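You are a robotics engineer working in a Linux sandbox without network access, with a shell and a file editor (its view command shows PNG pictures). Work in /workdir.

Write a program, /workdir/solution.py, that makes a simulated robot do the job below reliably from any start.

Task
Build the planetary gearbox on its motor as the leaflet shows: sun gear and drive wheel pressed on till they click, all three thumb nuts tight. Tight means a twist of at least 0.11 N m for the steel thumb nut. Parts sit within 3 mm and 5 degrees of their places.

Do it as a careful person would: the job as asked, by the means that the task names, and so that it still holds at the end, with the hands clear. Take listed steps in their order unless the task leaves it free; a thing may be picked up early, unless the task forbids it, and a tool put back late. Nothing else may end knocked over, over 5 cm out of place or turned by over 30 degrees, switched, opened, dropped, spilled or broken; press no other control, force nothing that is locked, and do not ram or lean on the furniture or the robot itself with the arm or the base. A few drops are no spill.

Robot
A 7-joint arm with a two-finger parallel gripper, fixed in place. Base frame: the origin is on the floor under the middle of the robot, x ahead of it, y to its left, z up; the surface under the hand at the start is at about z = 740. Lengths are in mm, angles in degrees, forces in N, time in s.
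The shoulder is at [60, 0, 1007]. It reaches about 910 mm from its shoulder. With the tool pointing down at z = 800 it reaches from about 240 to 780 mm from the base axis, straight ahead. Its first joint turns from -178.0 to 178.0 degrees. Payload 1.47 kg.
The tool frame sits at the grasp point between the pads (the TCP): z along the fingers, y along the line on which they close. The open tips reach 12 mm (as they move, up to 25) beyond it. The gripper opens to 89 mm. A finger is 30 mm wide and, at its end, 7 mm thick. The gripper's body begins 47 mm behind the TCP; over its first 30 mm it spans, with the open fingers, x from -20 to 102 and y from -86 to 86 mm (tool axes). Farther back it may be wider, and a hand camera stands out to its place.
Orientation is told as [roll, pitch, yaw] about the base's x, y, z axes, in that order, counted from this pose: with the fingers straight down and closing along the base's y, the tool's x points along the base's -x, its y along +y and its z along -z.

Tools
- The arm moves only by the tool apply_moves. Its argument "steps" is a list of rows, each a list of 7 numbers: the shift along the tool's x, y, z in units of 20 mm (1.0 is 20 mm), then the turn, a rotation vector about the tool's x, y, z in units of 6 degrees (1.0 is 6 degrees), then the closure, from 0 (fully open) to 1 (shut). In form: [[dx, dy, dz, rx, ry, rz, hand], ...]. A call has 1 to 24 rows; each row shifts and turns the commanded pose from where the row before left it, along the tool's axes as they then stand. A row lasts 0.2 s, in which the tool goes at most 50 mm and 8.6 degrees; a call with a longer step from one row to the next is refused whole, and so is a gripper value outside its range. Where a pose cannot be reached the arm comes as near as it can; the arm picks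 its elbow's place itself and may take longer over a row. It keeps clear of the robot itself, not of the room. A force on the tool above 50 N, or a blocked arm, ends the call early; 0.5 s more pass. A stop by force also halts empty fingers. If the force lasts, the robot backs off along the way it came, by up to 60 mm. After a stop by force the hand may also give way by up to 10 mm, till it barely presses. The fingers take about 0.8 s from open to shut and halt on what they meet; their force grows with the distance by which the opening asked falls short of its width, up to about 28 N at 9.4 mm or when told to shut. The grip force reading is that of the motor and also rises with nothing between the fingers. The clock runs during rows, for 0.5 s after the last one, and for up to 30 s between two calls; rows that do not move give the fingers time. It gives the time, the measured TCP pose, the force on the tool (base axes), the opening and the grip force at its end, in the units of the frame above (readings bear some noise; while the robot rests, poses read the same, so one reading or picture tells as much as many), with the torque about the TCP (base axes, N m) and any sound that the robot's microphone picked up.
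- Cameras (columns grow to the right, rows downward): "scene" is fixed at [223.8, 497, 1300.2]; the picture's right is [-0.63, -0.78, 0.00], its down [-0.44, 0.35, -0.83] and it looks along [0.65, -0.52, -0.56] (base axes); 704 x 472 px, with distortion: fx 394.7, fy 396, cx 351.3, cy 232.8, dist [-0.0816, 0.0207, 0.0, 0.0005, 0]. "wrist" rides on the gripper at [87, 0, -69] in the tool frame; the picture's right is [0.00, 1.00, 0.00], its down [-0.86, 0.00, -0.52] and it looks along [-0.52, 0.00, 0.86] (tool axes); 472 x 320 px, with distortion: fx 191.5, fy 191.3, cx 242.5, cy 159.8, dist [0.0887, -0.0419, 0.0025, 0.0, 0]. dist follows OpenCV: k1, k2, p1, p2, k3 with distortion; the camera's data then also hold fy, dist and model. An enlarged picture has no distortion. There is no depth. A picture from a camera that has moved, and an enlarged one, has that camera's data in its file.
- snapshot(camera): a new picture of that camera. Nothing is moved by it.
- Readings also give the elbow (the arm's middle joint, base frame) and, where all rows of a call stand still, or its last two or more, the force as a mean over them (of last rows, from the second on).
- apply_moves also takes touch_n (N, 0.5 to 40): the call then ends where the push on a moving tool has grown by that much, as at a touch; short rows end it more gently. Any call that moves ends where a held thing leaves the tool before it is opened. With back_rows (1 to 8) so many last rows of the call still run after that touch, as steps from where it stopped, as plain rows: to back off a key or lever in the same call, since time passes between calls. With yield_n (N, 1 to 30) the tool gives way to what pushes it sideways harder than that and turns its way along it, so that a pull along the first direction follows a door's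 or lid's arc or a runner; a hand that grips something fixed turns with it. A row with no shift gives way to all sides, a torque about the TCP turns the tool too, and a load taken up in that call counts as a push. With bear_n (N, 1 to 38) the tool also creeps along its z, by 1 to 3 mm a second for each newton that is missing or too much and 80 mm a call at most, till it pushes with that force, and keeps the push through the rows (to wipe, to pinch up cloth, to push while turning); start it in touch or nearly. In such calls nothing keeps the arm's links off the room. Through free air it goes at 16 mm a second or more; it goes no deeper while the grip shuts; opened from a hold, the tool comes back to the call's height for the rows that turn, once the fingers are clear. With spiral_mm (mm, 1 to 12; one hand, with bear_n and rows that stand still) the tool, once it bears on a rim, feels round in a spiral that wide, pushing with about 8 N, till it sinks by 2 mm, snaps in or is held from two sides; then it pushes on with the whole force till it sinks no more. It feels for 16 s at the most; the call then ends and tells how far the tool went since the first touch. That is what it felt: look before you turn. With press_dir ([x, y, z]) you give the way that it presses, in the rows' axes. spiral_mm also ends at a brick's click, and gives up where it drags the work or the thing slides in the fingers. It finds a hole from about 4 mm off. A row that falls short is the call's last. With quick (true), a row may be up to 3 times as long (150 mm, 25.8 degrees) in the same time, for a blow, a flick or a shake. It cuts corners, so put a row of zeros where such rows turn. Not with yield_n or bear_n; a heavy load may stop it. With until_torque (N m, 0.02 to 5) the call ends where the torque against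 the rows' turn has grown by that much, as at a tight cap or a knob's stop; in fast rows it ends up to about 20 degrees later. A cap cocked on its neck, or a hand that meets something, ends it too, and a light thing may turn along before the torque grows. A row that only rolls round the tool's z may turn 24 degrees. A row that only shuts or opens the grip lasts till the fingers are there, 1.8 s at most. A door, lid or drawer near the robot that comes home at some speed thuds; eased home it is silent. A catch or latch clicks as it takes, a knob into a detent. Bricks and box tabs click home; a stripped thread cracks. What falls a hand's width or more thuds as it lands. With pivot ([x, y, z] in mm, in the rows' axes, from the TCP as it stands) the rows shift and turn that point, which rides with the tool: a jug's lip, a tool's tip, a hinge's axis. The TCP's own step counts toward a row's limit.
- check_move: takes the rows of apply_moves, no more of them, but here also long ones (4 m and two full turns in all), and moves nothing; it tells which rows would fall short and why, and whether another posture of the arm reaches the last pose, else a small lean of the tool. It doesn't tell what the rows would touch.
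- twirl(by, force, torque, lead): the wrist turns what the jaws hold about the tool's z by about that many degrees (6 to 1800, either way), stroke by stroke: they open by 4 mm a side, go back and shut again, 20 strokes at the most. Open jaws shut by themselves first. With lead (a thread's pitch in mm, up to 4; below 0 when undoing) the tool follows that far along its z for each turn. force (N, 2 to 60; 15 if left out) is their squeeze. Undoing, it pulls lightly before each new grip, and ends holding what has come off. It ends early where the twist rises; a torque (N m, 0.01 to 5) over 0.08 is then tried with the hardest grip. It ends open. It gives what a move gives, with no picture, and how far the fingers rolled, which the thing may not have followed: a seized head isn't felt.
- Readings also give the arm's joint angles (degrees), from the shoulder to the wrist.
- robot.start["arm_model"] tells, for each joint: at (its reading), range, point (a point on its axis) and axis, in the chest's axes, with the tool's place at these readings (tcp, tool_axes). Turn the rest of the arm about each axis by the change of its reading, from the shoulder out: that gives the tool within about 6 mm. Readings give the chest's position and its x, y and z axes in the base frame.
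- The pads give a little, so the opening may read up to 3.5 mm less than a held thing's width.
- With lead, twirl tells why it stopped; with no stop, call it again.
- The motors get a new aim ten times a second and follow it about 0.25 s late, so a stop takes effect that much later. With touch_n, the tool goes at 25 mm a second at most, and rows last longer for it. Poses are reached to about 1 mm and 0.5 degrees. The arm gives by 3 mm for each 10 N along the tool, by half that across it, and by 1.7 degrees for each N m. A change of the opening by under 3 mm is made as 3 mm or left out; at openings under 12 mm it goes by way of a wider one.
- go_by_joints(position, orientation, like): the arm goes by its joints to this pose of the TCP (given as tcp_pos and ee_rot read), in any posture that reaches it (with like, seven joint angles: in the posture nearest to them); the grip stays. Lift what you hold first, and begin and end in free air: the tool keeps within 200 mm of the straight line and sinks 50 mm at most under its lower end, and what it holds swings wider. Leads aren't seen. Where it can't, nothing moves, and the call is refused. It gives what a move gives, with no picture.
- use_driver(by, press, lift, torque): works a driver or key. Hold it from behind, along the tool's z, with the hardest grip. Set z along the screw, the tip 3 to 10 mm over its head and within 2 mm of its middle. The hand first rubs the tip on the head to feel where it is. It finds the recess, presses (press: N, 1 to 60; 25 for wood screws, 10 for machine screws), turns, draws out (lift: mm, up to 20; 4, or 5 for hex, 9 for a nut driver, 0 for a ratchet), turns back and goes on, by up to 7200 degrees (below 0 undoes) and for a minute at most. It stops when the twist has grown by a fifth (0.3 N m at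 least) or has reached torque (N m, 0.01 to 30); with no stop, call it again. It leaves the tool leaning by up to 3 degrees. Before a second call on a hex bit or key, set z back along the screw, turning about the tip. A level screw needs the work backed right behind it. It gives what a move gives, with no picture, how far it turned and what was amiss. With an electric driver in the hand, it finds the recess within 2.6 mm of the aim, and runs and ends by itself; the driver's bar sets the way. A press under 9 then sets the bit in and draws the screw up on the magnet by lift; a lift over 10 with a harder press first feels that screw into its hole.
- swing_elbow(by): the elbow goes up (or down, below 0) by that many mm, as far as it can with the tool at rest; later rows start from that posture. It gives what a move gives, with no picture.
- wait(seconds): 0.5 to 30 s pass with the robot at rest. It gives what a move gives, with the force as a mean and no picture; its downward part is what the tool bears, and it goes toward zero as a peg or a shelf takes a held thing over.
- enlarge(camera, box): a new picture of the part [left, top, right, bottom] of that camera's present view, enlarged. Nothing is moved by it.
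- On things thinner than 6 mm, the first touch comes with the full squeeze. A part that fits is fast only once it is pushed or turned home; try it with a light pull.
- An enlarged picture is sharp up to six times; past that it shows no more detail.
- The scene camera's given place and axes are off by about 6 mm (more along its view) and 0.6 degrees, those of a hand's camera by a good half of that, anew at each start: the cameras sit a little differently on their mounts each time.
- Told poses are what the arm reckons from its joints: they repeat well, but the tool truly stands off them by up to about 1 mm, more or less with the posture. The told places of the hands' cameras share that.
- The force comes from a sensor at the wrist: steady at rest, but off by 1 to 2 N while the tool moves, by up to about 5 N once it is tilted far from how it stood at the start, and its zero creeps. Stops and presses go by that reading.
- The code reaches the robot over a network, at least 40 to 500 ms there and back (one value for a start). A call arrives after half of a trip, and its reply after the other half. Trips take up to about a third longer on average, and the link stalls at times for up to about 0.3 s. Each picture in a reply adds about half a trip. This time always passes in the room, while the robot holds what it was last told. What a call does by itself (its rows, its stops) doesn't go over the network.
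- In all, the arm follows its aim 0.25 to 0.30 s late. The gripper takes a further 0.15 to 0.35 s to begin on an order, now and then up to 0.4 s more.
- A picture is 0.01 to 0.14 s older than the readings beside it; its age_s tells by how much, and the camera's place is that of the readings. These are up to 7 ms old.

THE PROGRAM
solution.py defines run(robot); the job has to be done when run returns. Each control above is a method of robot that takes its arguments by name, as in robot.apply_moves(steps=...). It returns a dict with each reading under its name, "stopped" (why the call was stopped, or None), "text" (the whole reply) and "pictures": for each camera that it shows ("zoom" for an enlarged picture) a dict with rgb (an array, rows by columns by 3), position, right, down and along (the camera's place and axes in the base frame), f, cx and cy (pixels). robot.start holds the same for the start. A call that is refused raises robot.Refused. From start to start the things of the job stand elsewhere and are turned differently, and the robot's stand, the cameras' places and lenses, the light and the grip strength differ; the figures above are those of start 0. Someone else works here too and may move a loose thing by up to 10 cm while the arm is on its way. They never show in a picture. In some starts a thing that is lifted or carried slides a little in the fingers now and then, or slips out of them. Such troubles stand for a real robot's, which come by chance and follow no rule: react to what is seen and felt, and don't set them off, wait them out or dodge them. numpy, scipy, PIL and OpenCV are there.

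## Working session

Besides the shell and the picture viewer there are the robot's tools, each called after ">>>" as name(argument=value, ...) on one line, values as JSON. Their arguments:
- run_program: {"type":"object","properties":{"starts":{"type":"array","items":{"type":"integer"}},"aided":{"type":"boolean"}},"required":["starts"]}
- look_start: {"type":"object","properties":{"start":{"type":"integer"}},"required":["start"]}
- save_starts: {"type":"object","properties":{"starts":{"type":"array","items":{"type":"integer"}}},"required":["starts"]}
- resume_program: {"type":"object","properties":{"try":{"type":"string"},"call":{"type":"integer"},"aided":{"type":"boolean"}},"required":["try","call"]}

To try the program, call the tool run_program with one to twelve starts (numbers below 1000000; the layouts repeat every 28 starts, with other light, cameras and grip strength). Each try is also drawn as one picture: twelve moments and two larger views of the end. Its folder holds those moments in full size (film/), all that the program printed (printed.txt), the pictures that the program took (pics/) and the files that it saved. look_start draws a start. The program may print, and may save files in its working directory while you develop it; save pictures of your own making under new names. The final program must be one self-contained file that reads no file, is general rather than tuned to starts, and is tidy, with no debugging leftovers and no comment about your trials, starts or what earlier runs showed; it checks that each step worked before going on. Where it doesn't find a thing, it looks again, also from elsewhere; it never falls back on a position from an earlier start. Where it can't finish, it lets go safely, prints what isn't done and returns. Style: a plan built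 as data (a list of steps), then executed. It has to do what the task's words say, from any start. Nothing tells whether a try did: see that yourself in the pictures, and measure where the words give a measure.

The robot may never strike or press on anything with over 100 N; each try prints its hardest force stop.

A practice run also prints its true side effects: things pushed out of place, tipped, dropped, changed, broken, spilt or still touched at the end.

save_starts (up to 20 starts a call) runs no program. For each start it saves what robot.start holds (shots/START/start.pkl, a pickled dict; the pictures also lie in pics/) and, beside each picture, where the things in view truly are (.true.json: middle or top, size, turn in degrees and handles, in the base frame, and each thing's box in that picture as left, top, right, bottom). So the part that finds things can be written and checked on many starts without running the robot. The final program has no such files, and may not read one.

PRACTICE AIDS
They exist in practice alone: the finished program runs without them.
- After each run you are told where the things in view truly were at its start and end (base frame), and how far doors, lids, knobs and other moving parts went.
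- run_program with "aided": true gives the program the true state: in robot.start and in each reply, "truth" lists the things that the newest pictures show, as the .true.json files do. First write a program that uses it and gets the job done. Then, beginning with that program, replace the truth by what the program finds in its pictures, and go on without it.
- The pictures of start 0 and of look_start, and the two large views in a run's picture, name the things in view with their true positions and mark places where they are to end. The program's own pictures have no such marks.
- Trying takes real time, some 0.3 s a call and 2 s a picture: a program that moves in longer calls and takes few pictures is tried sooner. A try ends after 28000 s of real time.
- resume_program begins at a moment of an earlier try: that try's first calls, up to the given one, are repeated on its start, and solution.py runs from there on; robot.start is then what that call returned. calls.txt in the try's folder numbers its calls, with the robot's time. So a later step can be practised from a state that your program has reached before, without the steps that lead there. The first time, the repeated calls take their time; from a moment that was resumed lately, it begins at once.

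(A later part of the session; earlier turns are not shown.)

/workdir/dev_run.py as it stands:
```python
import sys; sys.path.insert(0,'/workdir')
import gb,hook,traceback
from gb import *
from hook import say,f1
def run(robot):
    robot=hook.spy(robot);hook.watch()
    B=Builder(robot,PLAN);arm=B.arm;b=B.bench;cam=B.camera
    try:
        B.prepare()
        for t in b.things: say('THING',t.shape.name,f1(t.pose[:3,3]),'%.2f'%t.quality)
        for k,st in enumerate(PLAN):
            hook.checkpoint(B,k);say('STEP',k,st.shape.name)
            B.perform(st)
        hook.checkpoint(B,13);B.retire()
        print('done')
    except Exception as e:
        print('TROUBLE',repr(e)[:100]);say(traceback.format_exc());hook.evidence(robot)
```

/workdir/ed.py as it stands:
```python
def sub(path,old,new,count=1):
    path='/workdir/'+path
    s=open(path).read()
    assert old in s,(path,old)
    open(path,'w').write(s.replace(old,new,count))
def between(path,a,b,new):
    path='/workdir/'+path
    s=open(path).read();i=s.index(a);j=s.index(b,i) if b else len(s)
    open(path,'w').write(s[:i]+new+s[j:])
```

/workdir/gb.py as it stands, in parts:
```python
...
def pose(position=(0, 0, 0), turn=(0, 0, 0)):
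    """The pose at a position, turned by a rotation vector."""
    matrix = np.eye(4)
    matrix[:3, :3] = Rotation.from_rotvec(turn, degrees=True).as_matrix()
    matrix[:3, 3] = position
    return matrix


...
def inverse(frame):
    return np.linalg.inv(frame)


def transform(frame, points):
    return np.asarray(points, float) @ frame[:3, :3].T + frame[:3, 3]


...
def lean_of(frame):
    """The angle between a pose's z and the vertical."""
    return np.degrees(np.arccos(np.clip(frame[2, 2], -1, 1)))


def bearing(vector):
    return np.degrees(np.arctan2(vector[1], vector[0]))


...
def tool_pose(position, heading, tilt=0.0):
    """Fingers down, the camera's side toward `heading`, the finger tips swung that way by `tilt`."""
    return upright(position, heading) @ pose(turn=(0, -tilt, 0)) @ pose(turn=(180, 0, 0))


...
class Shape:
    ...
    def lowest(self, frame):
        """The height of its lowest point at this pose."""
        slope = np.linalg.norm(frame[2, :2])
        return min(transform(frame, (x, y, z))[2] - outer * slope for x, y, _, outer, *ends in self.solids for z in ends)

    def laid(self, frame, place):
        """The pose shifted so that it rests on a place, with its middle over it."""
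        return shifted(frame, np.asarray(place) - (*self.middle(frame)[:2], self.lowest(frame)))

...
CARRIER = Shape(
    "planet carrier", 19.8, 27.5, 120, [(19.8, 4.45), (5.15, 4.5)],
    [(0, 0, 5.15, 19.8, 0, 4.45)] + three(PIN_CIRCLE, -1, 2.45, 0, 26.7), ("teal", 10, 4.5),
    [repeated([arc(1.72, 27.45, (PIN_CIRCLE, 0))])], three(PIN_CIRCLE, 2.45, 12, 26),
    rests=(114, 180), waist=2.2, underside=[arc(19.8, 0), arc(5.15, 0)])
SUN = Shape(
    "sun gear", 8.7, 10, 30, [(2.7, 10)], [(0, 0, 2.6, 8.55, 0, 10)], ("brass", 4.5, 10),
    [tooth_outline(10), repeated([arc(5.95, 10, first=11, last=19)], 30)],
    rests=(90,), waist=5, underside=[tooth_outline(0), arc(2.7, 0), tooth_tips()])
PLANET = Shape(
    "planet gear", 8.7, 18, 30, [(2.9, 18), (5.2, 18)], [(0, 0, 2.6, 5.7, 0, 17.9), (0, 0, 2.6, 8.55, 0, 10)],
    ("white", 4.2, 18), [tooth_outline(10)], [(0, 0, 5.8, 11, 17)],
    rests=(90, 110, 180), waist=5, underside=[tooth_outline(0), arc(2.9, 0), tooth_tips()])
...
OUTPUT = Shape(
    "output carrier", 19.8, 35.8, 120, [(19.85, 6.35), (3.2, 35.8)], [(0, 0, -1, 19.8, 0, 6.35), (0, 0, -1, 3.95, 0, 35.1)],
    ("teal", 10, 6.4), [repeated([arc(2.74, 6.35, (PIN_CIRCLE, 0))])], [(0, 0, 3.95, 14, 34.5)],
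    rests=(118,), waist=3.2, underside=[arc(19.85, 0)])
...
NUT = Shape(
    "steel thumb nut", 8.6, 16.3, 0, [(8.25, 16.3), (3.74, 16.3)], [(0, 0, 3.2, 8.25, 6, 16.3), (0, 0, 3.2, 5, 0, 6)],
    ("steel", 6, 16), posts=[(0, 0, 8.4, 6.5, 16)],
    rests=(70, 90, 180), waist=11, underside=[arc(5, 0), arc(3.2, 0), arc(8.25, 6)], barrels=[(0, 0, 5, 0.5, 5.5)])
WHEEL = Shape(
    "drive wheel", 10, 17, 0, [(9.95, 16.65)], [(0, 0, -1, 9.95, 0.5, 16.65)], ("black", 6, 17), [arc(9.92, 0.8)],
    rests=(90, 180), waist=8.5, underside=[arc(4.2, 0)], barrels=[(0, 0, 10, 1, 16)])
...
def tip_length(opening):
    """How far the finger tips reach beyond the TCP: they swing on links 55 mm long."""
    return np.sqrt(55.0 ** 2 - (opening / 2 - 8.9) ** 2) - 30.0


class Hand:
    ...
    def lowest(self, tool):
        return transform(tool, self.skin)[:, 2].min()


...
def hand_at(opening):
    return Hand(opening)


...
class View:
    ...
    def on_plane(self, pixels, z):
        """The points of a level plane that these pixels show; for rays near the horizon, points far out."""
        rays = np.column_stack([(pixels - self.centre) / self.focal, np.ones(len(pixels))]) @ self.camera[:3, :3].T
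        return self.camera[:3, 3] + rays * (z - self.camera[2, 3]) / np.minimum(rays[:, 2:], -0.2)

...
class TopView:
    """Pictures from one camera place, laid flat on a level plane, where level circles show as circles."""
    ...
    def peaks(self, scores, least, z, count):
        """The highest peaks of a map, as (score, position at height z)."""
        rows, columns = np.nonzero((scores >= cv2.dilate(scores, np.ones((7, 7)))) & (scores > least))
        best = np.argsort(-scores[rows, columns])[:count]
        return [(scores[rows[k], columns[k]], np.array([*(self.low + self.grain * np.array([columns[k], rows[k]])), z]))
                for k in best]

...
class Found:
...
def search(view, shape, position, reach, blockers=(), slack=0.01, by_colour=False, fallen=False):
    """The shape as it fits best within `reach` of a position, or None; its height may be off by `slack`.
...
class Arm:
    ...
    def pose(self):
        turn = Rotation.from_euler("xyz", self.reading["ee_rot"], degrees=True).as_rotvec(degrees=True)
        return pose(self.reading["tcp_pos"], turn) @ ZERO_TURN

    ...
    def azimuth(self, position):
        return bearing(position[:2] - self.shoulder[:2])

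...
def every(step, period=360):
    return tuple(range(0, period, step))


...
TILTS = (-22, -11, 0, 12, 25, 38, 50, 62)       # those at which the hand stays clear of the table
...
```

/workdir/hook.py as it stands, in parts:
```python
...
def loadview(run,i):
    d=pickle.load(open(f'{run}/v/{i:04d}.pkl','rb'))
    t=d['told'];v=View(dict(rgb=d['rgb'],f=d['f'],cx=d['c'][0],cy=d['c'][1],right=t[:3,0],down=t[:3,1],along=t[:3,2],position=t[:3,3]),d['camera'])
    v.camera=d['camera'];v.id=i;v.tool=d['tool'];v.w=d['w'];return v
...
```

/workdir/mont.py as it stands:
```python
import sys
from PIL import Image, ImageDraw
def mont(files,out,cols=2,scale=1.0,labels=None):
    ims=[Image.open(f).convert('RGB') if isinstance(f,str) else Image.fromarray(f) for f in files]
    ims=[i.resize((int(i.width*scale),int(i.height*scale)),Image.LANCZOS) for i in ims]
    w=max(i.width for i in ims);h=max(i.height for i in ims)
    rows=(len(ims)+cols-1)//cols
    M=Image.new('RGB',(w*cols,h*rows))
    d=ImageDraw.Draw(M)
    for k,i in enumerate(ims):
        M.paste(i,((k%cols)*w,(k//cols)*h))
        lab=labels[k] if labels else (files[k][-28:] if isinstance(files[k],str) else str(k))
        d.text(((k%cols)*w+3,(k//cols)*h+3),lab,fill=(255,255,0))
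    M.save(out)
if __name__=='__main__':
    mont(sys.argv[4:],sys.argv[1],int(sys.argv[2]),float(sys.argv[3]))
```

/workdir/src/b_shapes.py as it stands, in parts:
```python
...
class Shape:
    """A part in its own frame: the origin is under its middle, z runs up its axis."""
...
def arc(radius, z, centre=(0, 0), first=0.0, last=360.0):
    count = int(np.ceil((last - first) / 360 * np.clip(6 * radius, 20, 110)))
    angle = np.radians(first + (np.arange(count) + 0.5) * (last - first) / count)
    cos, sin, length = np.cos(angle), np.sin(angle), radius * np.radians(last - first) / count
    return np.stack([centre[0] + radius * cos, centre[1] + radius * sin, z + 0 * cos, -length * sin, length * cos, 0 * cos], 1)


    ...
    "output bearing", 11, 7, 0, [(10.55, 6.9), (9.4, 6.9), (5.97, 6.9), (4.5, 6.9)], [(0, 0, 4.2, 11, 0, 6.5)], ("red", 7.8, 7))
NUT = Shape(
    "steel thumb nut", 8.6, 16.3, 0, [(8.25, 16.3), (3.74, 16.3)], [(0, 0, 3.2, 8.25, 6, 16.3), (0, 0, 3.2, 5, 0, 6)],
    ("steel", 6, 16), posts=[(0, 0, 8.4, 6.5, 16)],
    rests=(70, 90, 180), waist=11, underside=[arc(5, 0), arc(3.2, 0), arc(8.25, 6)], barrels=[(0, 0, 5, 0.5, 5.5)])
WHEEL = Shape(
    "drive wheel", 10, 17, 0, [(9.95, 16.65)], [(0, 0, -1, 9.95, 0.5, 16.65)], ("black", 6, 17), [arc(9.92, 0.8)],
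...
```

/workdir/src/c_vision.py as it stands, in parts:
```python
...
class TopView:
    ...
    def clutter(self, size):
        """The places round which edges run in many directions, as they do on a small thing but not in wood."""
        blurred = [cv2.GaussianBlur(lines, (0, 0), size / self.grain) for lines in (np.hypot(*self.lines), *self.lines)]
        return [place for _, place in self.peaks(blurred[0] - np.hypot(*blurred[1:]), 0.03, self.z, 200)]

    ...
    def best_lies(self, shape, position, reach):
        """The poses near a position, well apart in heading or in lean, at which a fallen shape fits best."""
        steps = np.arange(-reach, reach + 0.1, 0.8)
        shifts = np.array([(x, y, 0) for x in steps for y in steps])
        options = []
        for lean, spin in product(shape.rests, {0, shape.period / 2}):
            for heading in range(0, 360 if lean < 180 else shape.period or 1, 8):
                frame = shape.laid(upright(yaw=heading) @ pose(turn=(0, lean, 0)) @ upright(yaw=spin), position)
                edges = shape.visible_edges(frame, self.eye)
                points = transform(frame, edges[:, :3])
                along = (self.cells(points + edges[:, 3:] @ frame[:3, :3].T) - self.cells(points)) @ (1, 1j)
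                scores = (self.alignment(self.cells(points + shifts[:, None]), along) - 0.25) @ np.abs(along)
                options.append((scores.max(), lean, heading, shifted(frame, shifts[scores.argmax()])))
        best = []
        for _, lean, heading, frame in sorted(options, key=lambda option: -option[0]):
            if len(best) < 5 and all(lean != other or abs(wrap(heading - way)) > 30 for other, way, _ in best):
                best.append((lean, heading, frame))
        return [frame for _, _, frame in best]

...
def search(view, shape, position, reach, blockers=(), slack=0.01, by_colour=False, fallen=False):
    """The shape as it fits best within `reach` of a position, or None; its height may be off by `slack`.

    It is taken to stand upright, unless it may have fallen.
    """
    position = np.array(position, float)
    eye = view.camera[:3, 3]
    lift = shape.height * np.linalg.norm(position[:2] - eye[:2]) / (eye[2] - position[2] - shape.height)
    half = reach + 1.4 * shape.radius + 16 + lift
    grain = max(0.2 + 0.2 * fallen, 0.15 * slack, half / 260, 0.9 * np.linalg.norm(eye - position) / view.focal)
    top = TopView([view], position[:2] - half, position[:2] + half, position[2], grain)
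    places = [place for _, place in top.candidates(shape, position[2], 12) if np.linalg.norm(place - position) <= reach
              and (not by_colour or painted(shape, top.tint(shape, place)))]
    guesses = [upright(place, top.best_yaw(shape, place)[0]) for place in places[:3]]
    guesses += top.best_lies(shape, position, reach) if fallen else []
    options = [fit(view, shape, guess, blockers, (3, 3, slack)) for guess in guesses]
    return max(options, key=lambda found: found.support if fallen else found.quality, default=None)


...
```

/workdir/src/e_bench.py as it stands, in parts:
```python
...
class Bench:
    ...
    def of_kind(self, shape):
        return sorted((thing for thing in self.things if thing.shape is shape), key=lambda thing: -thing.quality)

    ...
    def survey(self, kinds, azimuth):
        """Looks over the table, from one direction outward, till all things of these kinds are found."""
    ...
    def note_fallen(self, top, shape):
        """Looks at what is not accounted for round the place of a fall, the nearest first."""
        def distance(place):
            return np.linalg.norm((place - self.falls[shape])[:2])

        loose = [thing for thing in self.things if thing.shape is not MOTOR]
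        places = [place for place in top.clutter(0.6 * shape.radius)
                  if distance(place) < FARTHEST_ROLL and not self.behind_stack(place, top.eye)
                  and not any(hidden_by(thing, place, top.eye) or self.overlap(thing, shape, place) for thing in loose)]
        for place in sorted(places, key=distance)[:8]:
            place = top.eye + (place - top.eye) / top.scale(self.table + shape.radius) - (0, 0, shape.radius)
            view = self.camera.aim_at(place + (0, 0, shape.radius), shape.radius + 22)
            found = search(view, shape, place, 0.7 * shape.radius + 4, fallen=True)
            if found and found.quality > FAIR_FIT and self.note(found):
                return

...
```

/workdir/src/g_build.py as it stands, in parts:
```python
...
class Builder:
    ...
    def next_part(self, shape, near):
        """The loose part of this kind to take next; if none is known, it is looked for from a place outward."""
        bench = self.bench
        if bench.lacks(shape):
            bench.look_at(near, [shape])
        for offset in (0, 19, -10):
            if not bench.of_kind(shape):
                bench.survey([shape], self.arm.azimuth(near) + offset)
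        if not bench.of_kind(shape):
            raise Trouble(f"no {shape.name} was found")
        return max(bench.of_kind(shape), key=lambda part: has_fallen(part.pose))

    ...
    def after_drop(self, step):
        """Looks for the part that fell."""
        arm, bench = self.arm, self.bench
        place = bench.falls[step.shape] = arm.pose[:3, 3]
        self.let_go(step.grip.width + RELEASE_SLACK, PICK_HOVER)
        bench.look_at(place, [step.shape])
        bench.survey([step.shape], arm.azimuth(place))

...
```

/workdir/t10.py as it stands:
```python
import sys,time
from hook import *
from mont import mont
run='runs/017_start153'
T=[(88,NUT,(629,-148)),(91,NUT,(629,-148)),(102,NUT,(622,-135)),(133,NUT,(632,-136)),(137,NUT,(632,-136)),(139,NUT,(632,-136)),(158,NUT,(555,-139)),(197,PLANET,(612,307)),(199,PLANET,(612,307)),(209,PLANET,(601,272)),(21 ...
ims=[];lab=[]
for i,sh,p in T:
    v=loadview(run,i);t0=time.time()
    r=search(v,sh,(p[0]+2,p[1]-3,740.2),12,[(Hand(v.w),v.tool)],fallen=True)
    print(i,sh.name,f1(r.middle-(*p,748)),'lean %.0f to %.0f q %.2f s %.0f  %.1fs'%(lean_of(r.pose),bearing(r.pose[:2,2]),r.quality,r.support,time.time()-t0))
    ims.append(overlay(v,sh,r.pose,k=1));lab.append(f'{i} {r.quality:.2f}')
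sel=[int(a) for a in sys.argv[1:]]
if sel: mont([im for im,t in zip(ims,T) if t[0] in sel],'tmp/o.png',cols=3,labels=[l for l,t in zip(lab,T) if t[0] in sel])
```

View /workdir/tmp/o.png

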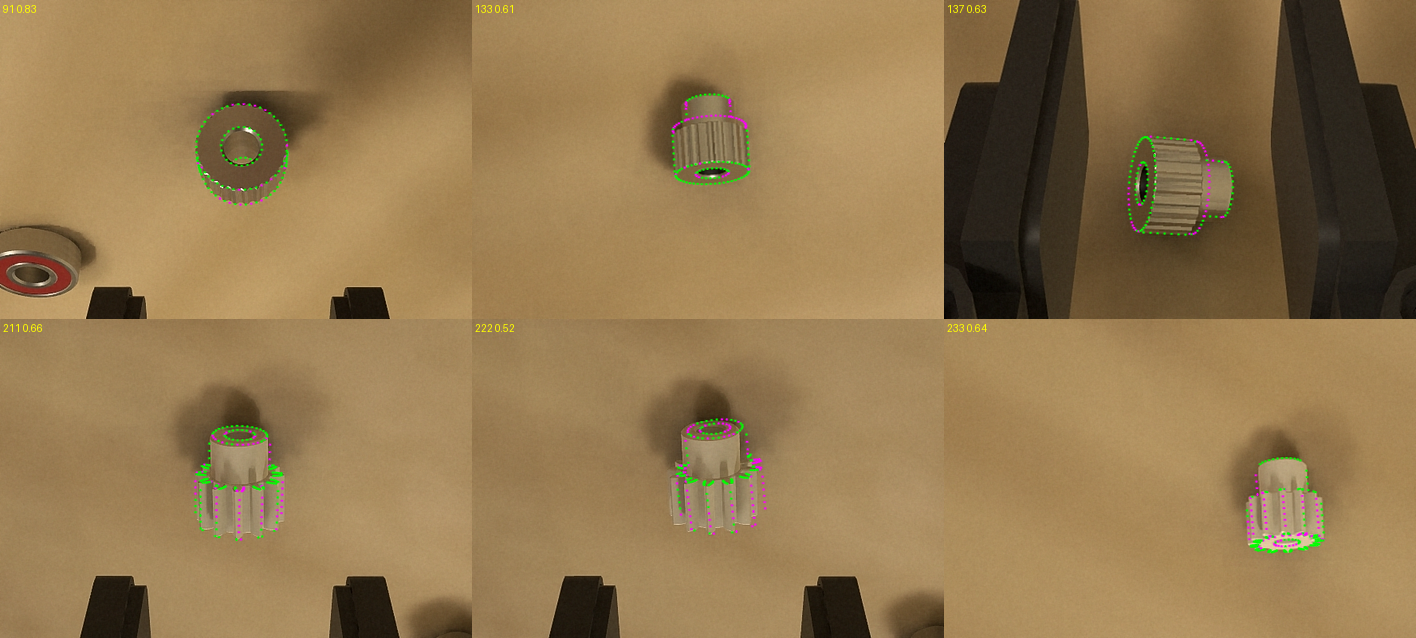

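```bash
cd /workdir && python3 - <<'E'
from ed import *
between('src/b_shapes.py','NUT = Shape(','WHEEL = Shape(','''NUT = Shape(
    "steel thumb nut", 8.6, 16.3, 0, [(8.25, 16.3), (3.74, 16.3)], [(0, 0, 3.2, 8.25, 7, 16.3), (0, 0, 3.2, 5.3, 0, 7)],
    ("steel", 6, 16), posts=[(0, 0, 8.4, 7.5, 16)],
    rests=(70, 90, 180), waist=11.5, underside=[arc(5.2, 0), arc(3.2, 0), arc(8.25, 7)], barrels=[(0, 0, 5.3, 0.5, 6.5)])
''')
sub('src/c_vision.py','product(shape.rests, {0, shape.period / 2})','product(shape.rests, {shape.period * k / 4 for k in range(4)})')
E
./build.sh; python3 t10.py; sed -n 149,168p runs/017_start153/log.txt | cut -c1-230;  sed -n 30,47p runs/017_start153/log.txt | cut -c1-230; ls runs/017_start153/film | head -30
```

```text
88 steel thumb nut [-0.7 -0.7 0.3] lean 70 to 115 q 0.64 s 39  1.1s
91 steel thumb nut [0.1 -0.1 0.3] lean 70 to 116 q 0.90 s 91  1.0s
102 steel thumb nut [-0.2 -0.2 0.3] lean 0 to 160 q 0.89 s 66  1.2s
133 steel thumb nut [-0.9 -0.5 0.3] lean 70 to 170 q 0.70 s 55  1.3s
137 steel thumb nut [-0.1 -1.4 0.3] lean 70 to 170 q 0.64 s 38  1.2s
139 steel thumb nut [-0.8 -0.6 0.3] lean 70 to 169 q 0.67 s 47  1.3s
158 steel thumb nut [-1.0 0.1 0.3] lean 0 to 168 q 0.86 s 61  1.3s
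197 planet gear [-1.2 -0.8 0.6] lean 110 to 78 q 0.69 s 83  6.3s
199 planet gear [-0.5 0.1 0.6] lean 110 to 76 q 0.78 s 116  5.2s
209 planet gear [0.4 -0.6 0.6] lean 110 to 29 q 0.74 s 109  6.7s
211 planet gear [0.8 -0.8 0.6] lean 110 to 31 q 0.75 s 104  4.9s
220 planet gear [-0.3 -1.4 0.6] lean 110 to 33 q 0.63 s 60  7.0s
222 planet gear [0.9 -0.7 0.6] lean 110 to 31 q 0.77 s 111  5.7s
233 planet gear [-0.3 -1.0 0.6] lean 110 to 32 q 0.64 s 68  6.8s
244 planet gear [-0.6 -0.8 0.6] lean 110 to 32 q 0.66 s 79  7.0s
253 planet gear [-0.1 -0.3 1.2] lean 0 to -152 q 0.93 s 138  5.5s
192 planet gear [-1.6 -1.9 1.2] lean 0 to -109 q 0.27 s -81  6.4s
83 steel thumb nut [-0.5 0.3 0.4] lean 0 to -88 q 0.34 s -28  0.8s
84 steel thumb nut [-0.5 -0.3 0.3] lean 0 to 33 q 0.31 s -32  0.8s
FOUND ('[611 306 749]', 'lean 110 q 0.69') true ([612.0, 307.0, 748.0], 110)
GRASP planet gear False tilt -11 swing 73 wrist 49
#198 t299 mv16  P[610.0 305.6 815.8] R[-0.1 -11.1 -102.1] F[0.1 -0.3 -0.1] T[0.03 0.03 -0.01] w26.2 g0.0 J3 11  
   search planet gear v[199] [609.53 298.91 751.70] yaw -142.4 lean 110 q 0.75 s 103
CONFIRM planet gear True True [611.6 307.1 748.6] lean 110 to 76 true [612.0, 307.0, 748.0] 110 -173.0
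#200 t306 mv11 {'touch_n': 4} P[610.9 306.2 770.4] R[-0.1 -11.0 -104.3] F[0.4 0.2 0.0] T[-0.02 0.06 -0.02] w26.2 g0.1 J3 11  
#201 t308 mv2  P[611.0 306.3 770.8] R[-0.1 -11.0 -104.3] F[0.2 0.2 0.2] T[0.00 0.07 -0.02] w16.7 g26.9 J3 11  
#202 t313 mv20  P[565.1 255.6 806.6] R[-0.1 62.1 -153.3] F[-0.2 -0.6 0.6] T[0.00 0.08 0.05] w16.7 g26.9 J3 45  
#203 t317 mv20 {'touch_n': 3} P[565.9 255.9 764.9] R[-0.1 62.1 -153.3] F[-0.2 -0.3 1.0] T[0.00 0.05 0.02] w16.7 g26.7 J3 41 STOP row 17: touch 
#204 t318 mv2  P[565.9 255.9 764.9] R[-0.1 62.1 -153.3] F[-0.3 -0.4 0.5] T[0.00 0.04 0.01] w27.0 g0.0 J3 41  
#205 t320 mv5  P[564.6 256.0 809.5] R[-0.1 62.1 -153.3] F[-0.5 -0.9 0.5] T[0.02 0.05 0.06] w27.0 g0.1 J3 44  
TURNED planet gear 73
GRASP planet gear True tilt 0 swing 0 wrist 3
#206 t323 mv8  P[565.3 255.5 1000.2] R[0.0 62.1 -153.2] F[-0.7 -0.8 0.3] T[0.04 0.00 0.05] w21.7 g0.0 J3 73  
#207 t326 go_by_joints  P[487.6 217.3 1000.0] R[0.0 0.1 -153.0] F[0.2 0.0 -0.5] T[0.00 0.04 -0.01] w21.7 g0.0 J3 14  
#208 t329 mv12  P[586.5 266.3 821.1] R[-0.3 0.0 -149.8] F[0.0 -0.1 -0.2] T[0.03 0.00 0.00] w21.7 g0.1 J3 12  
   search planet gear v[209] [593.82 268.01 751.70] yaw 170.6 lean 110 q 0.62 s 52
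CONFIRM planet gear False True [601.2 272.1 748.6] lean 110 to 29 true [601.0, 272.0, 748.0] 111 133.0
GRASP planet gear False tilt -11 swing 73 wrist 2
#210 t336 mv13  P[608.3 275.6 814.0] R[0.3 -11.0 -151.4] F[0.5 0.2 -0.3] T[-0.02 0.07 0.00] w27.0 g0.0 J3 11  
#89 t101 mv24  P[623.0 -136.0 814.3] R[0.1 -21.9 -65.2] F[0.6 0.2 0.0] T[-0.01 0.08 -0.04] w27.0 g0.1 J3 -7  
#90 t102 mv1  P[622.6 -135.9 814.0] R[0.1 -21.9 -65.2] F[0.2 0.4 0.0] T[-0.05 0.01 -0.02] w27.0 g0.1 J3 -7  
   search steel thumb nut v[91] [632.52 -155.30 745.39] yaw 116.0 lean 70 q 0.78 s 64
CONFIRM steel thumb nut True True [629.2 -148.4 748.2] lean 70 to 116 true [629.0, -148.0, 748.0] 70 179.0
#92 t107 mv11 {'touch_n': 4} P[624.4 -136.5 768.9] R[-0.2 -22.5 -63.6] F[0.1 0.1 0.8] T[-0.04 0.02 -0.02] w27.0 g0.1 J3 -9  
#93 t109 mv2  P[624.8 -136.3 768.9] R[0.0 -22.5 -63.7] F[0.4 0.4 2.0] T[0.01 0.06 -0.04] w16.7 g26.9 J3 -9  
#94 t115 mv24  P[607.0 -130.9 813.3] R[0.6 48.1 167.4] F[0.4 -0.4 0.0] T[0.03 0.08 0.02] w16.7 g26.9 J3 -18  
#95 t116 mv2  P[606.6 -130.7 810.7] R[0.6 48.1 167.4] F[0.1 -0.1 0.0] T[0.02 0.06 -0.01] w16.7 g27.3 J3 -18  
#96 t120 mv20 {'touch_n': 3} P[607.0 -131.2 767.9] R[0.6 48.1 167.3] F[-0.1 -0.4 1.1] T[0.05 0.10 0.01] w16.7 g26.6 J3 -34 STOP row 17: touch 
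#97 t122 mv2  P[607.0 -131.2 767.9] R[0.6 48.1 167.3] F[0.3 -0.3 0.5] T[0.04 0.10 0.01] w27.0 g0.0 J3 -34  
#98 t124 mv5  P[606.0 -131.3 813.0] R[0.6 48.1 167.3] F[0.2 -0.1 0.4] T[0.02 0.08 -0.01] w27.0 g0.1 J3 -35  
TURNED steel thumb nut 70
GRASP steel thumb nut True tilt 0 swing 0 wrist -0
#99 t127 mv8  P[606.5 -132.2 1000.2] R[0.5 48.2 167.2] F[0.3 0.0 0.0] T[0.01 0.06 -0.01] w27.0 g0.1 J3 15  
#100 t129 go_by_joints  P[526.9 -112.4 1000.6] R[-0.1 -0.2 166.4] F[0.3 -0.3 0.3] T[0.05 0.04 0.00] w27.0 g0.1 J3 13  
#101 t132 mv11  P[621.1 -132.7 820.2] R[0.0 0.0 166.5] F[0.2 0.0 0.3] T[-0.01 0.04 -0.01] w27.0 g0.1 J3 11  
   search steel thumb nut v[102] [621.77 -135.18 740.22] yaw 0.0 lean 0 q 0.85 s 60
CONFIRM steel thumb nut True True [621.8 -135.2 748.4] lean 0 to 159 true [622.0, -135.0, 748.0] 0 20.0
00_0s.png
01_21s.png
02_46s.png
03_74s.png
04_101s.png
05_129s.png
06_165s.png
07_212s.png
08_265s.png
09_323s.png
10_403s.png
11_477s.png
```

```bash
cd /workdir && cat > t11.py <<'E'
from hook import *
table=740
for shape,lean in ((PLANET,110),(PLANET,90),(NUT,70),(NUT,90),(WHEEL,90),(SUN,90),(OUTPUT,118),(CARRIER,114),(NUT,180),(PLANET,180),(WHEEL,180),(CARRIER,180)):
    part=Found(shape,shape.laid(pose(turn=(0,lean,0)),(500,0,table)))
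    width, top_side = 2 * shape.radius - 0.3, bearing(part.pose[:2, 2])
    waist = transform(part.pose, (0, 0, shape.waist))
    waist[2] = max(waist[2], table + 6.5)
    hand, groups = hand_at(width), []
    for tilt, way, along in product(TILTS, (1, -1), (-8, -5, -2, 1, 4)):
        swing = np.clip(tilt + way * lean, TILTS[0], TILTS[-1]) - tilt
        headings = every(20) if lean > 150 else [top_side + 90 - 90 * way]
        tools = [tool_pose(waist, heading, tilt) @ pose((-along, 0, 3.5 - tip_length(width))) for heading in headings]
        if swing and hand.lowest(tools[0]) > table + 0.7:
            h=inverse(part.pose) @ tools[0]
            end = tool_pose((0, 0, 0), 0, tilt + swing)
            drop = shape.lowest(end @ inverse(h)) - hand.lowest(end)
            cost = (lean - abs(swing)) / 8 + max(drop,0) / 4 + (abs(tilt) + abs(tilt + swing)) / 100
            groups.append((round(cost,1),tilt,int(swing),along,round(drop,1),round(hand.lowest(tools[0])-table,1),int(lean_of(end@inverse(h)))))
    print(shape.name,lean,[tuple(map(float,g)) for g in sorted(groups)[:5]])
E
python3 t11.py
```

```text
planet gear 110 [(4.4, 62.0, -84.0, -5.0, 1.3, 1.2, 25.0), (4.7, 62.0, -84.0, -8.0, 2.4, 3.8, 25.0), (4.8, -22.0, 84.0, -2.0, 3.0, 1.4, 25.0), (5.4, -11.0, 73.0, -8.0, -3.2, 2.8, 37.0), (5.4, -11.0, 73.0, -5.0, -0.5, 3.3, 37.0)]
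planet gear 90 [(2.8, 62.0, -84.0, -8.0, 4.8, 2.6, 5.0), (2.9, -11.0, 73.0, -8.0, -1.3, 1.5, 17.0), (3.2, -11.0, 73.0, -5.0, 1.3, 2.1, 17.0), (3.6, -22.0, 84.0, 1.0, 8.0, 1.3, 6.0), (3.8, -11.0, 73.0, -2.0, 4.0, 2.7, 17.0)]
steel thumb nut 70 [(0.7, -22.0, 70.0, -2.0, -1.5, 0.9, 0.0), (0.7, -11.0, 70.0, -8.0, -5.8, 2.3, 0.0), (0.7, -11.0, 70.0, -5.0, -3.2, 2.8, 0.0), (0.7, -11.0, 70.0, -2.0, -0.6, 3.4, 0.0), (0.7, 50.0, -70.0, -8.0, -1.5, 3.7, 0.0)]
steel thumb nut 90 [(1.6, 62.0, -84.0, -8.0, -1.3, 2.3, 5.0), (2.1, -22.0, 84.0, 1.0, 1.9, 1.0, 6.0), (2.7, -22.0, 84.0, 4.0, 4.6, 2.1, 6.0), (2.9, -11.0, 73.0, -8.0, -6.6, 1.2, 17.0), (2.9, -11.0, 73.0, -5.0, -4.0, 1.8, 17.0)]
drive wheel 90 [(1.7, 62.0, -84.0, -5.0, 0.5, 1.4, 5.0), (2.0, 62.0, -84.0, -8.0, 1.7, 4.0, 5.0), (2.2, -22.0, 84.0, -2.0, 2.2, 1.5, 6.0), (2.8, -22.0, 84.0, 1.0, 4.9, 2.7, 6.0), (2.9, -11.0, 73.0, -8.0, -4.6, 2.9, 17.0)]
sun gear 90 [(2.8, 62.0, -84.0, -8.0, 4.8, 2.6, 5.0), (2.9, -11.0, 73.0, -8.0, -1.3, 1.5, 17.0), (3.2, -11.0, 73.0, -5.0, 1.3, 2.1, 17.0), (3.6, -22.0, 84.0, 1.0, 8.0, 1.3, 6.0), (3.8, -11.0, 73.0, -2.0, 4.0, 2.7, 17.0)]
output carrier 118 [(5.1, -22.0, 84.0, -8.0, -7.8, 8.3, 34.0), (5.1, -22.0, 84.0, -5.0, -5.1, 9.4, 34.0), (5.1, -22.0, 84.0, -2.0, -2.5, 10.6, 34.0), (5.1, -22.0, 84.0, 1.0, 0.2, 11.7, 34.0), (5.1, 62.0, -84.0, -8.0, -3.1, 13.0, 34.0)]
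planet carrier 114 [(4.6, -22.0, 84.0, -8.0, -5.9, 15.3, 30.0), (4.6, -22.0, 84.0, -5.0, -3.2, 16.4, 30.0), (4.6, -22.0, 84.0, -2.0, -0.6, 17.5, 30.0), (4.6, 62.0, -84.0, -8.0, -1.2, 20.0, 30.0), (4.6, 62.0, -84.0, -5.0, -2.3, 17.3, 30.0)]
steel thumb nut 180 [(14.4, 50.0, -72.0, -8.0, 0.8, 0.9, 108.0), (15.1, -11.0, 73.0, 1.0, 4.1, 1.2, 107.0), (15.4, 0.0, 62.0, -8.0, -4.4, 3.0, 118.0), (15.4, 0.0, 62.0, -5.0, -1.7, 3.0, 118.0), (15.6, 0.0, 62.0, -2.0, 0.9, 3.0, 118.0)]
planet gear 180 [(12.8, -22.0, 84.0, -8.0, -3.1, 2.3, 96.0), (12.8, -22.0, 84.0, -5.0, -0.4, 3.4, 96.0), (12.8, 62.0, -84.0, -2.0, -0.6, 1.7, 96.0), (13.0, 62.0, -84.0, -5.0, 0.5, 4.3, 96.0), (13.2, 62.0, -84.0, -8.0, 1.6, 7.0, 96.0)]
drive wheel 180 [(12.8, 62.0, -84.0, -8.0, -0.1, 2.2, 96.0), (13.6, -22.0, 84.0, 1.0, 3.1, 0.9, 96.0), (14.1, -11.0, 73.0, -8.0, -6.0, 1.1, 107.0), (14.1, -11.0, 73.0, -5.0, -3.3, 1.7, 107.0), (14.1, -11.0, 73.0, -2.0, -0.7, 2.3, 107.0)]
planet carrier 180 [(12.8, -22.0, 84.0, -8.0, -14.0, 13.9, 96.0), (12.8, -22.0, 84.0, -5.0, -11.3, 15.0, 96.0), (12.8, -22.0, 84.0, -2.0, -8.7, 16.1, 96.0), (12.8, -22.0, 84.0, 1.0, -6.0, 17.2, 96.0), (12.8, -22.0, 84.0, 4.0, -3.4, 18.3, 96.0)]
```

```bash
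cd /workdir && cat > t12.py <<'E'
import sys
from hook import *
from mont import mont
run='runs/017_start153'
ims=[]
for first,sh,p in ((77,NUT,(629,-148)),(122,NUT,(632,-136)),(186,PLANET,(612,307)),(237,PLANET,(601,272))):
    views=[loadview(run,i) for i in range(first,first+6)];z=740.2
    corners = np.vstack([view.on_plane(view.corners(), z) for view in views])[:, :2]
    eye = views[0].camera[:2, 3]
    top=TopView(views, np.maximum(corners.min(0), eye - 450), np.minimum(corners.max(0), eye + 450), z, 0.75)
    size=0.6*sh.radius
    blurred = [cv2.GaussianBlur(lines, (0, 0), size / top.grain) for lines in (np.hypot(*top.lines), *top.lines)]
    m=blurred[0] - np.hypot(*blurred[1:])
    pk=top.peaks(m,0.03,z,200)
    print(first,[(round(float(s),2),int(np.linalg.norm(q[:2]-p))) for s,q in pk if np.linalg.norm(q[:2]-p)<130])
    im=np.clip(top.image**2,0,255).astype(np.uint8).copy()
    for s,q in pk:
        c=tuple(int(x) for x in (q[:2]-top.low)/top.grain);cv2.circle(im,c,int(3+30*s),(255,0,0),1)
    c=((np.array(p)-top.low)/top.grain).astype(int)
    pad=np.pad(im,((300,300),(300,300),(0,0)));ims.append(pad[c[1]+300-170:c[1]+300+170,c[0]+300-220:c[0]+300+220][::-1].copy())
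mont(ims,'tmp/o.png',cols=2,labels=['a','b','c','d'])
E
python3 t12.py
```

```text
77 [(0.81, 69), (0.81, 72), (0.66, 119), (0.58, 92), (0.56, 124), (0.56, 106), (0.52, 5), (0.51, 108), (0.43, 9), (0.4, 128), (0.32, 127), (0.27, 125), (0.15, 102), (0.11, 105), (0.09, 70), (0.09, 114), (0.08, 116), (0.07, 129), (0.07, 117), (0.07, 86), (0.06, 80), (0.06, 89), (0.05, 105), (0.05, 74), (0.05, 88), (0.05, 64), (0.04, 51), (0.04, 95), (0.04, 41), (0.04, 117), (0.04, 70), (0.04, 74), (0.04, 114), (0.04, 42), (0.04, 113), (0.04, 54), (0.04, 62), (0.03, 42), (0.03, 71), (0.03, 99)]
122 [(0.82, 84), (0.82, 81), (0.66, 124), (0.65, 123), (0.61, 121), (0.58, 85), (0.55, 100), (0.54, 113), (0.53, 8), (0.51, 102), (0.47, 5), (0.39, 119), (0.33, 128), (0.28, 104), (0.27, 114), (0.16, 111), (0.11, 111), (0.1, 22), (0.09, 66), (0.07, 108), (0.07, 129), (0.07, 107), (0.06, 76), (0.06, 64), (0.06, 74), (0.05, 56), (0.05, 40), (0.04, 95), (0.04, 36), (0.04, 63), (0.04, 45), (0.04, 81), (0.04, 78), (0.04, 39), (0.04, 67), (0.04, 59), (0.04, 88), (0.04, 94), (0.04, 80), (0.04, 60), (0.04, 105), (0.04, 40), (0.04, 106), (0.04, 85), (0.04, 108), (0.04, 43), (0.03, 82), (0.03, 69), (0.03, 110), (0.03, 79), (0.03, 92), (0.03, 101), (0.03, 103), (0.03, 52), (0.03, 104), (0.03, 113)]
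186 [(0.61, 29), (0.6, 127), (0.59, 10), (0.58, 129), (0.57, 6), (0.47, 17), (0.06, 99), (0.06, 116), (0.05, 29), (0.05, 90), (0.05, 129), (0.04, 104), (0.04, 128), (0.04, 89), (0.04, 127), (0.04, 85), (0.04, 81), (0.04, 60), (0.04, 42), (0.04, 98), (0.04, 84), (0.04, 75), (0.04, 96), (0.04, 116), (0.04, 105), (0.04, 40), (0.04, 109), (0.04, 124), (0.04, 68), (0.04, 117), (0.04, 128), (0.04, 79), (0.04, 116), (0.04, 65), (0.04, 107), (0.04, 114), (0.04, 107), (0.03, 90), (0.03, 96), (0.03, 68), (0.03, 33), (0.03, 85), (0.03, 76), (0.03, 59), (0.03, 122), (0.03, 126), (0.03, 62)]
237 [(0.63, 90), (0.62, 62), (0.62, 127), (0.6, 94), (0.57, 7), (0.52, 8), (0.27, 127), (0.09, 22), (0.07, 119), (0.04, 37), (0.04, 105), (0.04, 91), (0.04, 101), (0.04, 102), (0.04, 129), (0.04, 83), (0.04, 102), (0.04, 117), (0.04, 77), (0.04, 96), (0.04, 124), (0.04, 110), (0.04, 124), (0.04, 70), (0.04, 128), (0.03, 119), (0.03, 68), (0.03, 112), (0.03, 88), (0.03, 66), (0.03, 114), (0.03, 82), (0.03, 97), (0.03, 129), (0.03, 108), (0.03, 97), (0.03, 55), (0.03, 124), (0.03, 60), (0.03, 123)]
```

View /workdir/tmp/o.png

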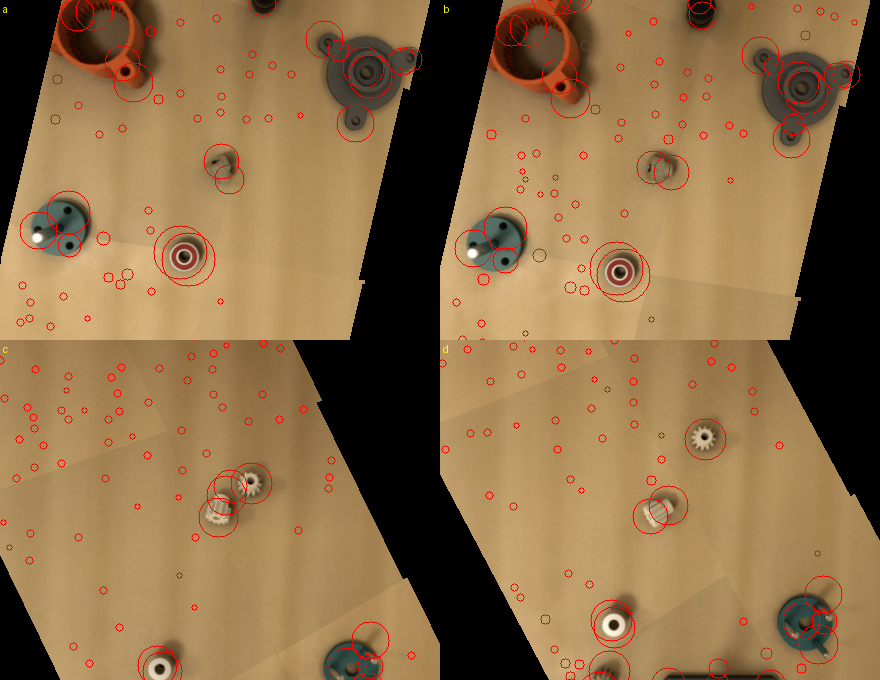

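```bash
cd /workdir && python3 - <<'E'
from ed import *
sub('src/c_vision.py','np.hypot(*blurred[1:]), 0.03, self.z, 200)','np.hypot(*blurred[1:]), 0.15, self.z, 200)')
sub('src/e_bench.py','top.clutter(0.6 * shape.radius)','top.clutter(0.8 * shape.radius)')
sub('src/e_bench.py','0.7 * shape.radius + 4, fallen=True','shape.radius + 3, fallen=True')
sub('src/c_vision.py','steps = np.arange(-reach, reach + 0.1, 0.8)','steps = np.arange(-reach, reach + 0.1, 2 * self.grain)')
sub('src/c_vision.py','grain = max(0.2 + 0.2 * fallen, ','grain = max(0.2, 0.047 * shape.radius * fallen, ')
sub('src/g_build.py','''        place = bench.falls[step.shape] = arm.pose[:3, 3]
''','''        place = bench.falls[step.shape] = arm.pose[:3, 3]
        bench.mirages.clear()
''')
sub('src/g_build.py','''            if not bench.of_kind(shape):
                bench.survey([shape], self.arm.azimuth(near) + offset)
''','''            if not bench.of_kind(shape):
                bench.mirages = bench.mirages * (offset != -10)
                bench.survey([shape], self.arm.azimuth(near) + offset)
''')
sub('src/g_build.py','cost = (lean - abs(swing)) / 8','cost = (lean - abs(swing)) / 6')
E
./build.sh; python3 t10.py | head -16; cp dev_run.py solution.py
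```

```text
88 steel thumb nut [-0.7 -0.6 0.3] lean 70 to 118 q 0.69 s 52  0.8s
91 steel thumb nut [0.1 -0.1 0.3] lean 70 to 116 q 0.90 s 91  0.7s
102 steel thumb nut [-0.2 -0.2 0.3] lean 0 to 161 q 0.89 s 66  0.8s
133 steel thumb nut [-0.9 -0.5 0.3] lean 70 to 170 q 0.69 s 53  1.0s
137 steel thumb nut [-0.1 -1.4 0.3] lean 70 to 170 q 0.65 s 42  1.1s
139 steel thumb nut [-0.8 -0.6 0.3] lean 70 to 169 q 0.67 s 45  0.9s
158 steel thumb nut [-1.0 0.1 0.3] lean 0 to 167 q 0.88 s 65  0.9s
197 planet gear [-1.0 -0.9 0.6] lean 110 to 73 q 0.60 s 47  6.2s
199 planet gear [-0.4 0.1 0.6] lean 110 to 75 q 0.75 s 103  5.1s
209 planet gear [0.4 -0.6 0.6] lean 110 to 29 q 0.74 s 108  5.3s
211 planet gear [0.8 -0.8 0.6] lean 110 to 31 q 0.76 s 106  4.9s
220 planet gear [-0.7 -0.7 0.6] lean 110 to 32 q 0.65 s 71  6.6s
222 planet gear [0.9 -0.7 0.6] lean 110 to 31 q 0.77 s 111  5.5s
233 planet gear [-0.0 -1.1 0.6] lean 110 to 32 q 0.66 s 77  8.4s
244 planet gear [-0.1 -0.9 0.6] lean 110 to 31 q 0.60 s 50  7.1s
253 planet gear [-0.1 -0.3 1.2] lean 0 to -152 q 0.93 s 140  5.9s
```

>>> run_program(starts=[165,166], aided=true)

```text
start 165: the program ran to its end; ended at 856 s after 452 calls; force stops 0; side effects: none; picture: runs/018_start165/film.png
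truly, at the start (base frame, mm): planet carrier middle [690.0, 247.0, 754.0], turned -146.0 degrees; planet gear middle [759.0, 98.0, 749.0], turned 60.0 degrees; planet gear middle [607.0, 275.0, 749.0], turned 162.0 degrees; planet gear middle [515.0, 85.0, 749.0], turned 135.0 degrees; ring gear middle [504.0, -120.0, 754.0], turned 133.0 degrees; output carrier middle [713.0, -82.0, 758.0], turned 74.0 degrees; gearbox cover middle [673.0, -185.0, 747.0], turned 158.0 degrees; output bearing middle [582.0, -249.0, 743.0], turned 83.0 degrees; sun gear middle [659.0, -48.0, 745.0], turned 128.0 degrees; steel thumb nut middle [720.0, 121.0, 748.0], turned 173.0 degrees; steel thumb nut middle [556.0, 292.0, 748.0], turned 23.0 degrees; steel thumb nut middle [603.0, 18.0, 748.0], turned -115.0 degrees; filament drive wheel middle [468.0, -23.0, 749.0], turned 85.0 degrees
truly, at the end (base frame, mm): ring gear middle [593.0, 93.0, 802.0], turned 150.0 degrees; output carrier middle [597.0, 100.0, 828.0], turned 154.0 degrees; gearbox cover middle [594.0, 94.0, 824.0], turned 150.0 degrees; output bearing middle [597.0, 100.0, 829.0], turned 127.0 degrees; steel thumb nut middle [579.0, 69.0, 830.0], turned 110.0 degrees; steel thumb nut middle [579.0, 131.0, 830.0], turned -8.0 degrees; steel thumb nut middle [632.0, 100.0, 830.0], turned -69.0 degrees; filament drive wheel middle [597.0, 100.0, 842.0], turned 115.0 degrees; leaflet middle [909.0, 118.0, 873.0], turned -92.0 degrees
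done

start 166: the program ran to its end; ended at 800 s after 371 calls; force stops 0; side effects: none; picture: runs/018_start166/film.png
truly, at the start (base frame, mm): planet carrier middle [682.0, -46.0, 754.0], turned -152.0 degrees; planet gear middle [358.0, 55.0, 749.0], turned -140.0 degrees; planet gear middle [734.0, 56.0, 749.0], turned 101.0 degrees; planet gear middle [639.0, 234.0, 749.0], turned -147.0 degrees; ring gear middle [440.0, -165.0, 754.0], turned 12.0 degrees; output carrier middle [510.0, 17.0, 758.0], turned 121.0 degrees; gearbox cover middle [580.0, -244.0, 747.0], turned -144.0 degrees; output bearing middle [744.0, -91.0, 743.0], turned -14.0 degrees; sun gear middle [568.0, 111.0, 745.0], turned 9.0 degrees; steel thumb nut middle [599.0, 169.0, 748.0], turned 104.0 degrees; steel thumb nut middle [667.0, -203.0, 748.0], turned -171.0 degrees; steel thumb nut middle [410.0, 169.0, 748.0], turned -20.0 degrees; filament drive wheel middle [534.0, 72.0, 749.0], turned 88.0 degrees
truly, at the end (base frame, mm): ring gear middle [593.0, 7.0, 802.0], turned 30.0 degrees; output carrier middle [597.0, 0.0, 828.0], turned 152.0 degrees; gearbox cover middle [605.0, 1.0, 824.0], turned -90.0 degrees; output bearing middle [597.0, 0.0, 829.0], turned 45.0 degrees; steel thumb nut middle [633.0, 0.0, 830.0], turned 67.0 degrees; steel thumb nut middle [579.0, 31.0, 830.0], turned -175.0 degrees; steel thumb nut middle [579.0, -31.0, 830.0], turned -68.0 degrees; filament drive wheel middle [597.0, 0.0, 842.0], turned 73.0 degrees; leaflet middle [896.0, 101.0, 873.0], turned -95.0 degrees
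done
```

```bash
cd /workdir; cat > summ.py <<'E'
import sys,re,glob
for d in sorted(glob.glob(f'/workdir/runs/{sys.argv[1]}_*')):
    L=open(d+'/log.txt').read().split('\n');out=[];cur=''
    for l in L:
        w=l.split()
        if not w: continue
        if w[0]=='STEP': out.append(cur);cur=w[1]+':'
        elif w[0]=='GRASP' and 'False' in l: cur+=' relay'
        elif w[0]=='GRIP': cur+=' q'+re.search(r'q (\S+)',l).group(1)[1:]
        elif w[0]=='HELD' and 'q ' in l: cur+='/'+re.search(r'q (\S+)',l).group(1)[1:]
        elif w[0]=='GAP': cur+=' g%.1f'%float(w[-1])
        elif w[0]=='PUSH': cur+=' p%.1f%s'%(float(w[-2]),'c'*(w[-1]=='True'))
        elif w[0]=='SHOWS': cur+=' S' if w[-1]=='True' else ' s-'
        elif w[0] in('DROP','SLID','MISSED','TAKEBACK','TURNED'): cur+=' '+w[0]
        elif w[0]=='CONFIRM' and 'False' in l: cur+=' conf-'
        elif 'spiral' in l: cur+=' SPIRAL'
        elif 'until_torque' in l and 'STOP' in l and "0.07" not in l.split('}')[0]: cur+=' T'+re.search(r' T\[\S+ \S+ (\S+)\]',l).group(1)
    print(d[-9:],' | '.join(out[1:]+[cur]))
E
python3 summ.py 018
```

```text
_start165 0: q.88/.86 g0.2 S | 1: q.93/.00 g1.2 p-0.5c | 2: q.85/.92 g-0.3 S | 3: q.88/.79 g-0.2 S | 4: relay q.74/.64 g-0.1 S | 5: q.72/.71 g9.7 SPIRAL p0.7 | 6: q.87/.72 g0.0 S | 7: q.64/.66 g0.4 S | 8: q.97/.94 g3.4 p-0.6 | 9: q.85/.87 g6.9 T-0.04 S | 10: q.93/.88 g6.5 T-0.06 S | 11: q.94/.90 g6.1 T0.05 S | 12: q.92/.82 g1.7 p0.0c
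_start166 0: q.90/.90 g0.3 S | 1: q.97/.98 g8.8 SPIRAL p-0.7c | 2: q.80/.89 g-0.6 S | 3: q.91/.71 g-0.4 S | 4: q.82/.87 g-0.2 S | 5: q.79/.69 g0.2 S | 6: q.94/.67 g2.5 SPIRAL S | 7: q.71/.60 g0.5 S | 8: q.83/.97 g3.0 p-0.5 | 9: q.95/.94 g6.8 T-0.05 S | 10: q.91/.89 g6.5 T-0.02 S | 11: q.89/.90 g6.9 T-0.06 S | 12: q.89/.88 g1.6 p-0.2c
```

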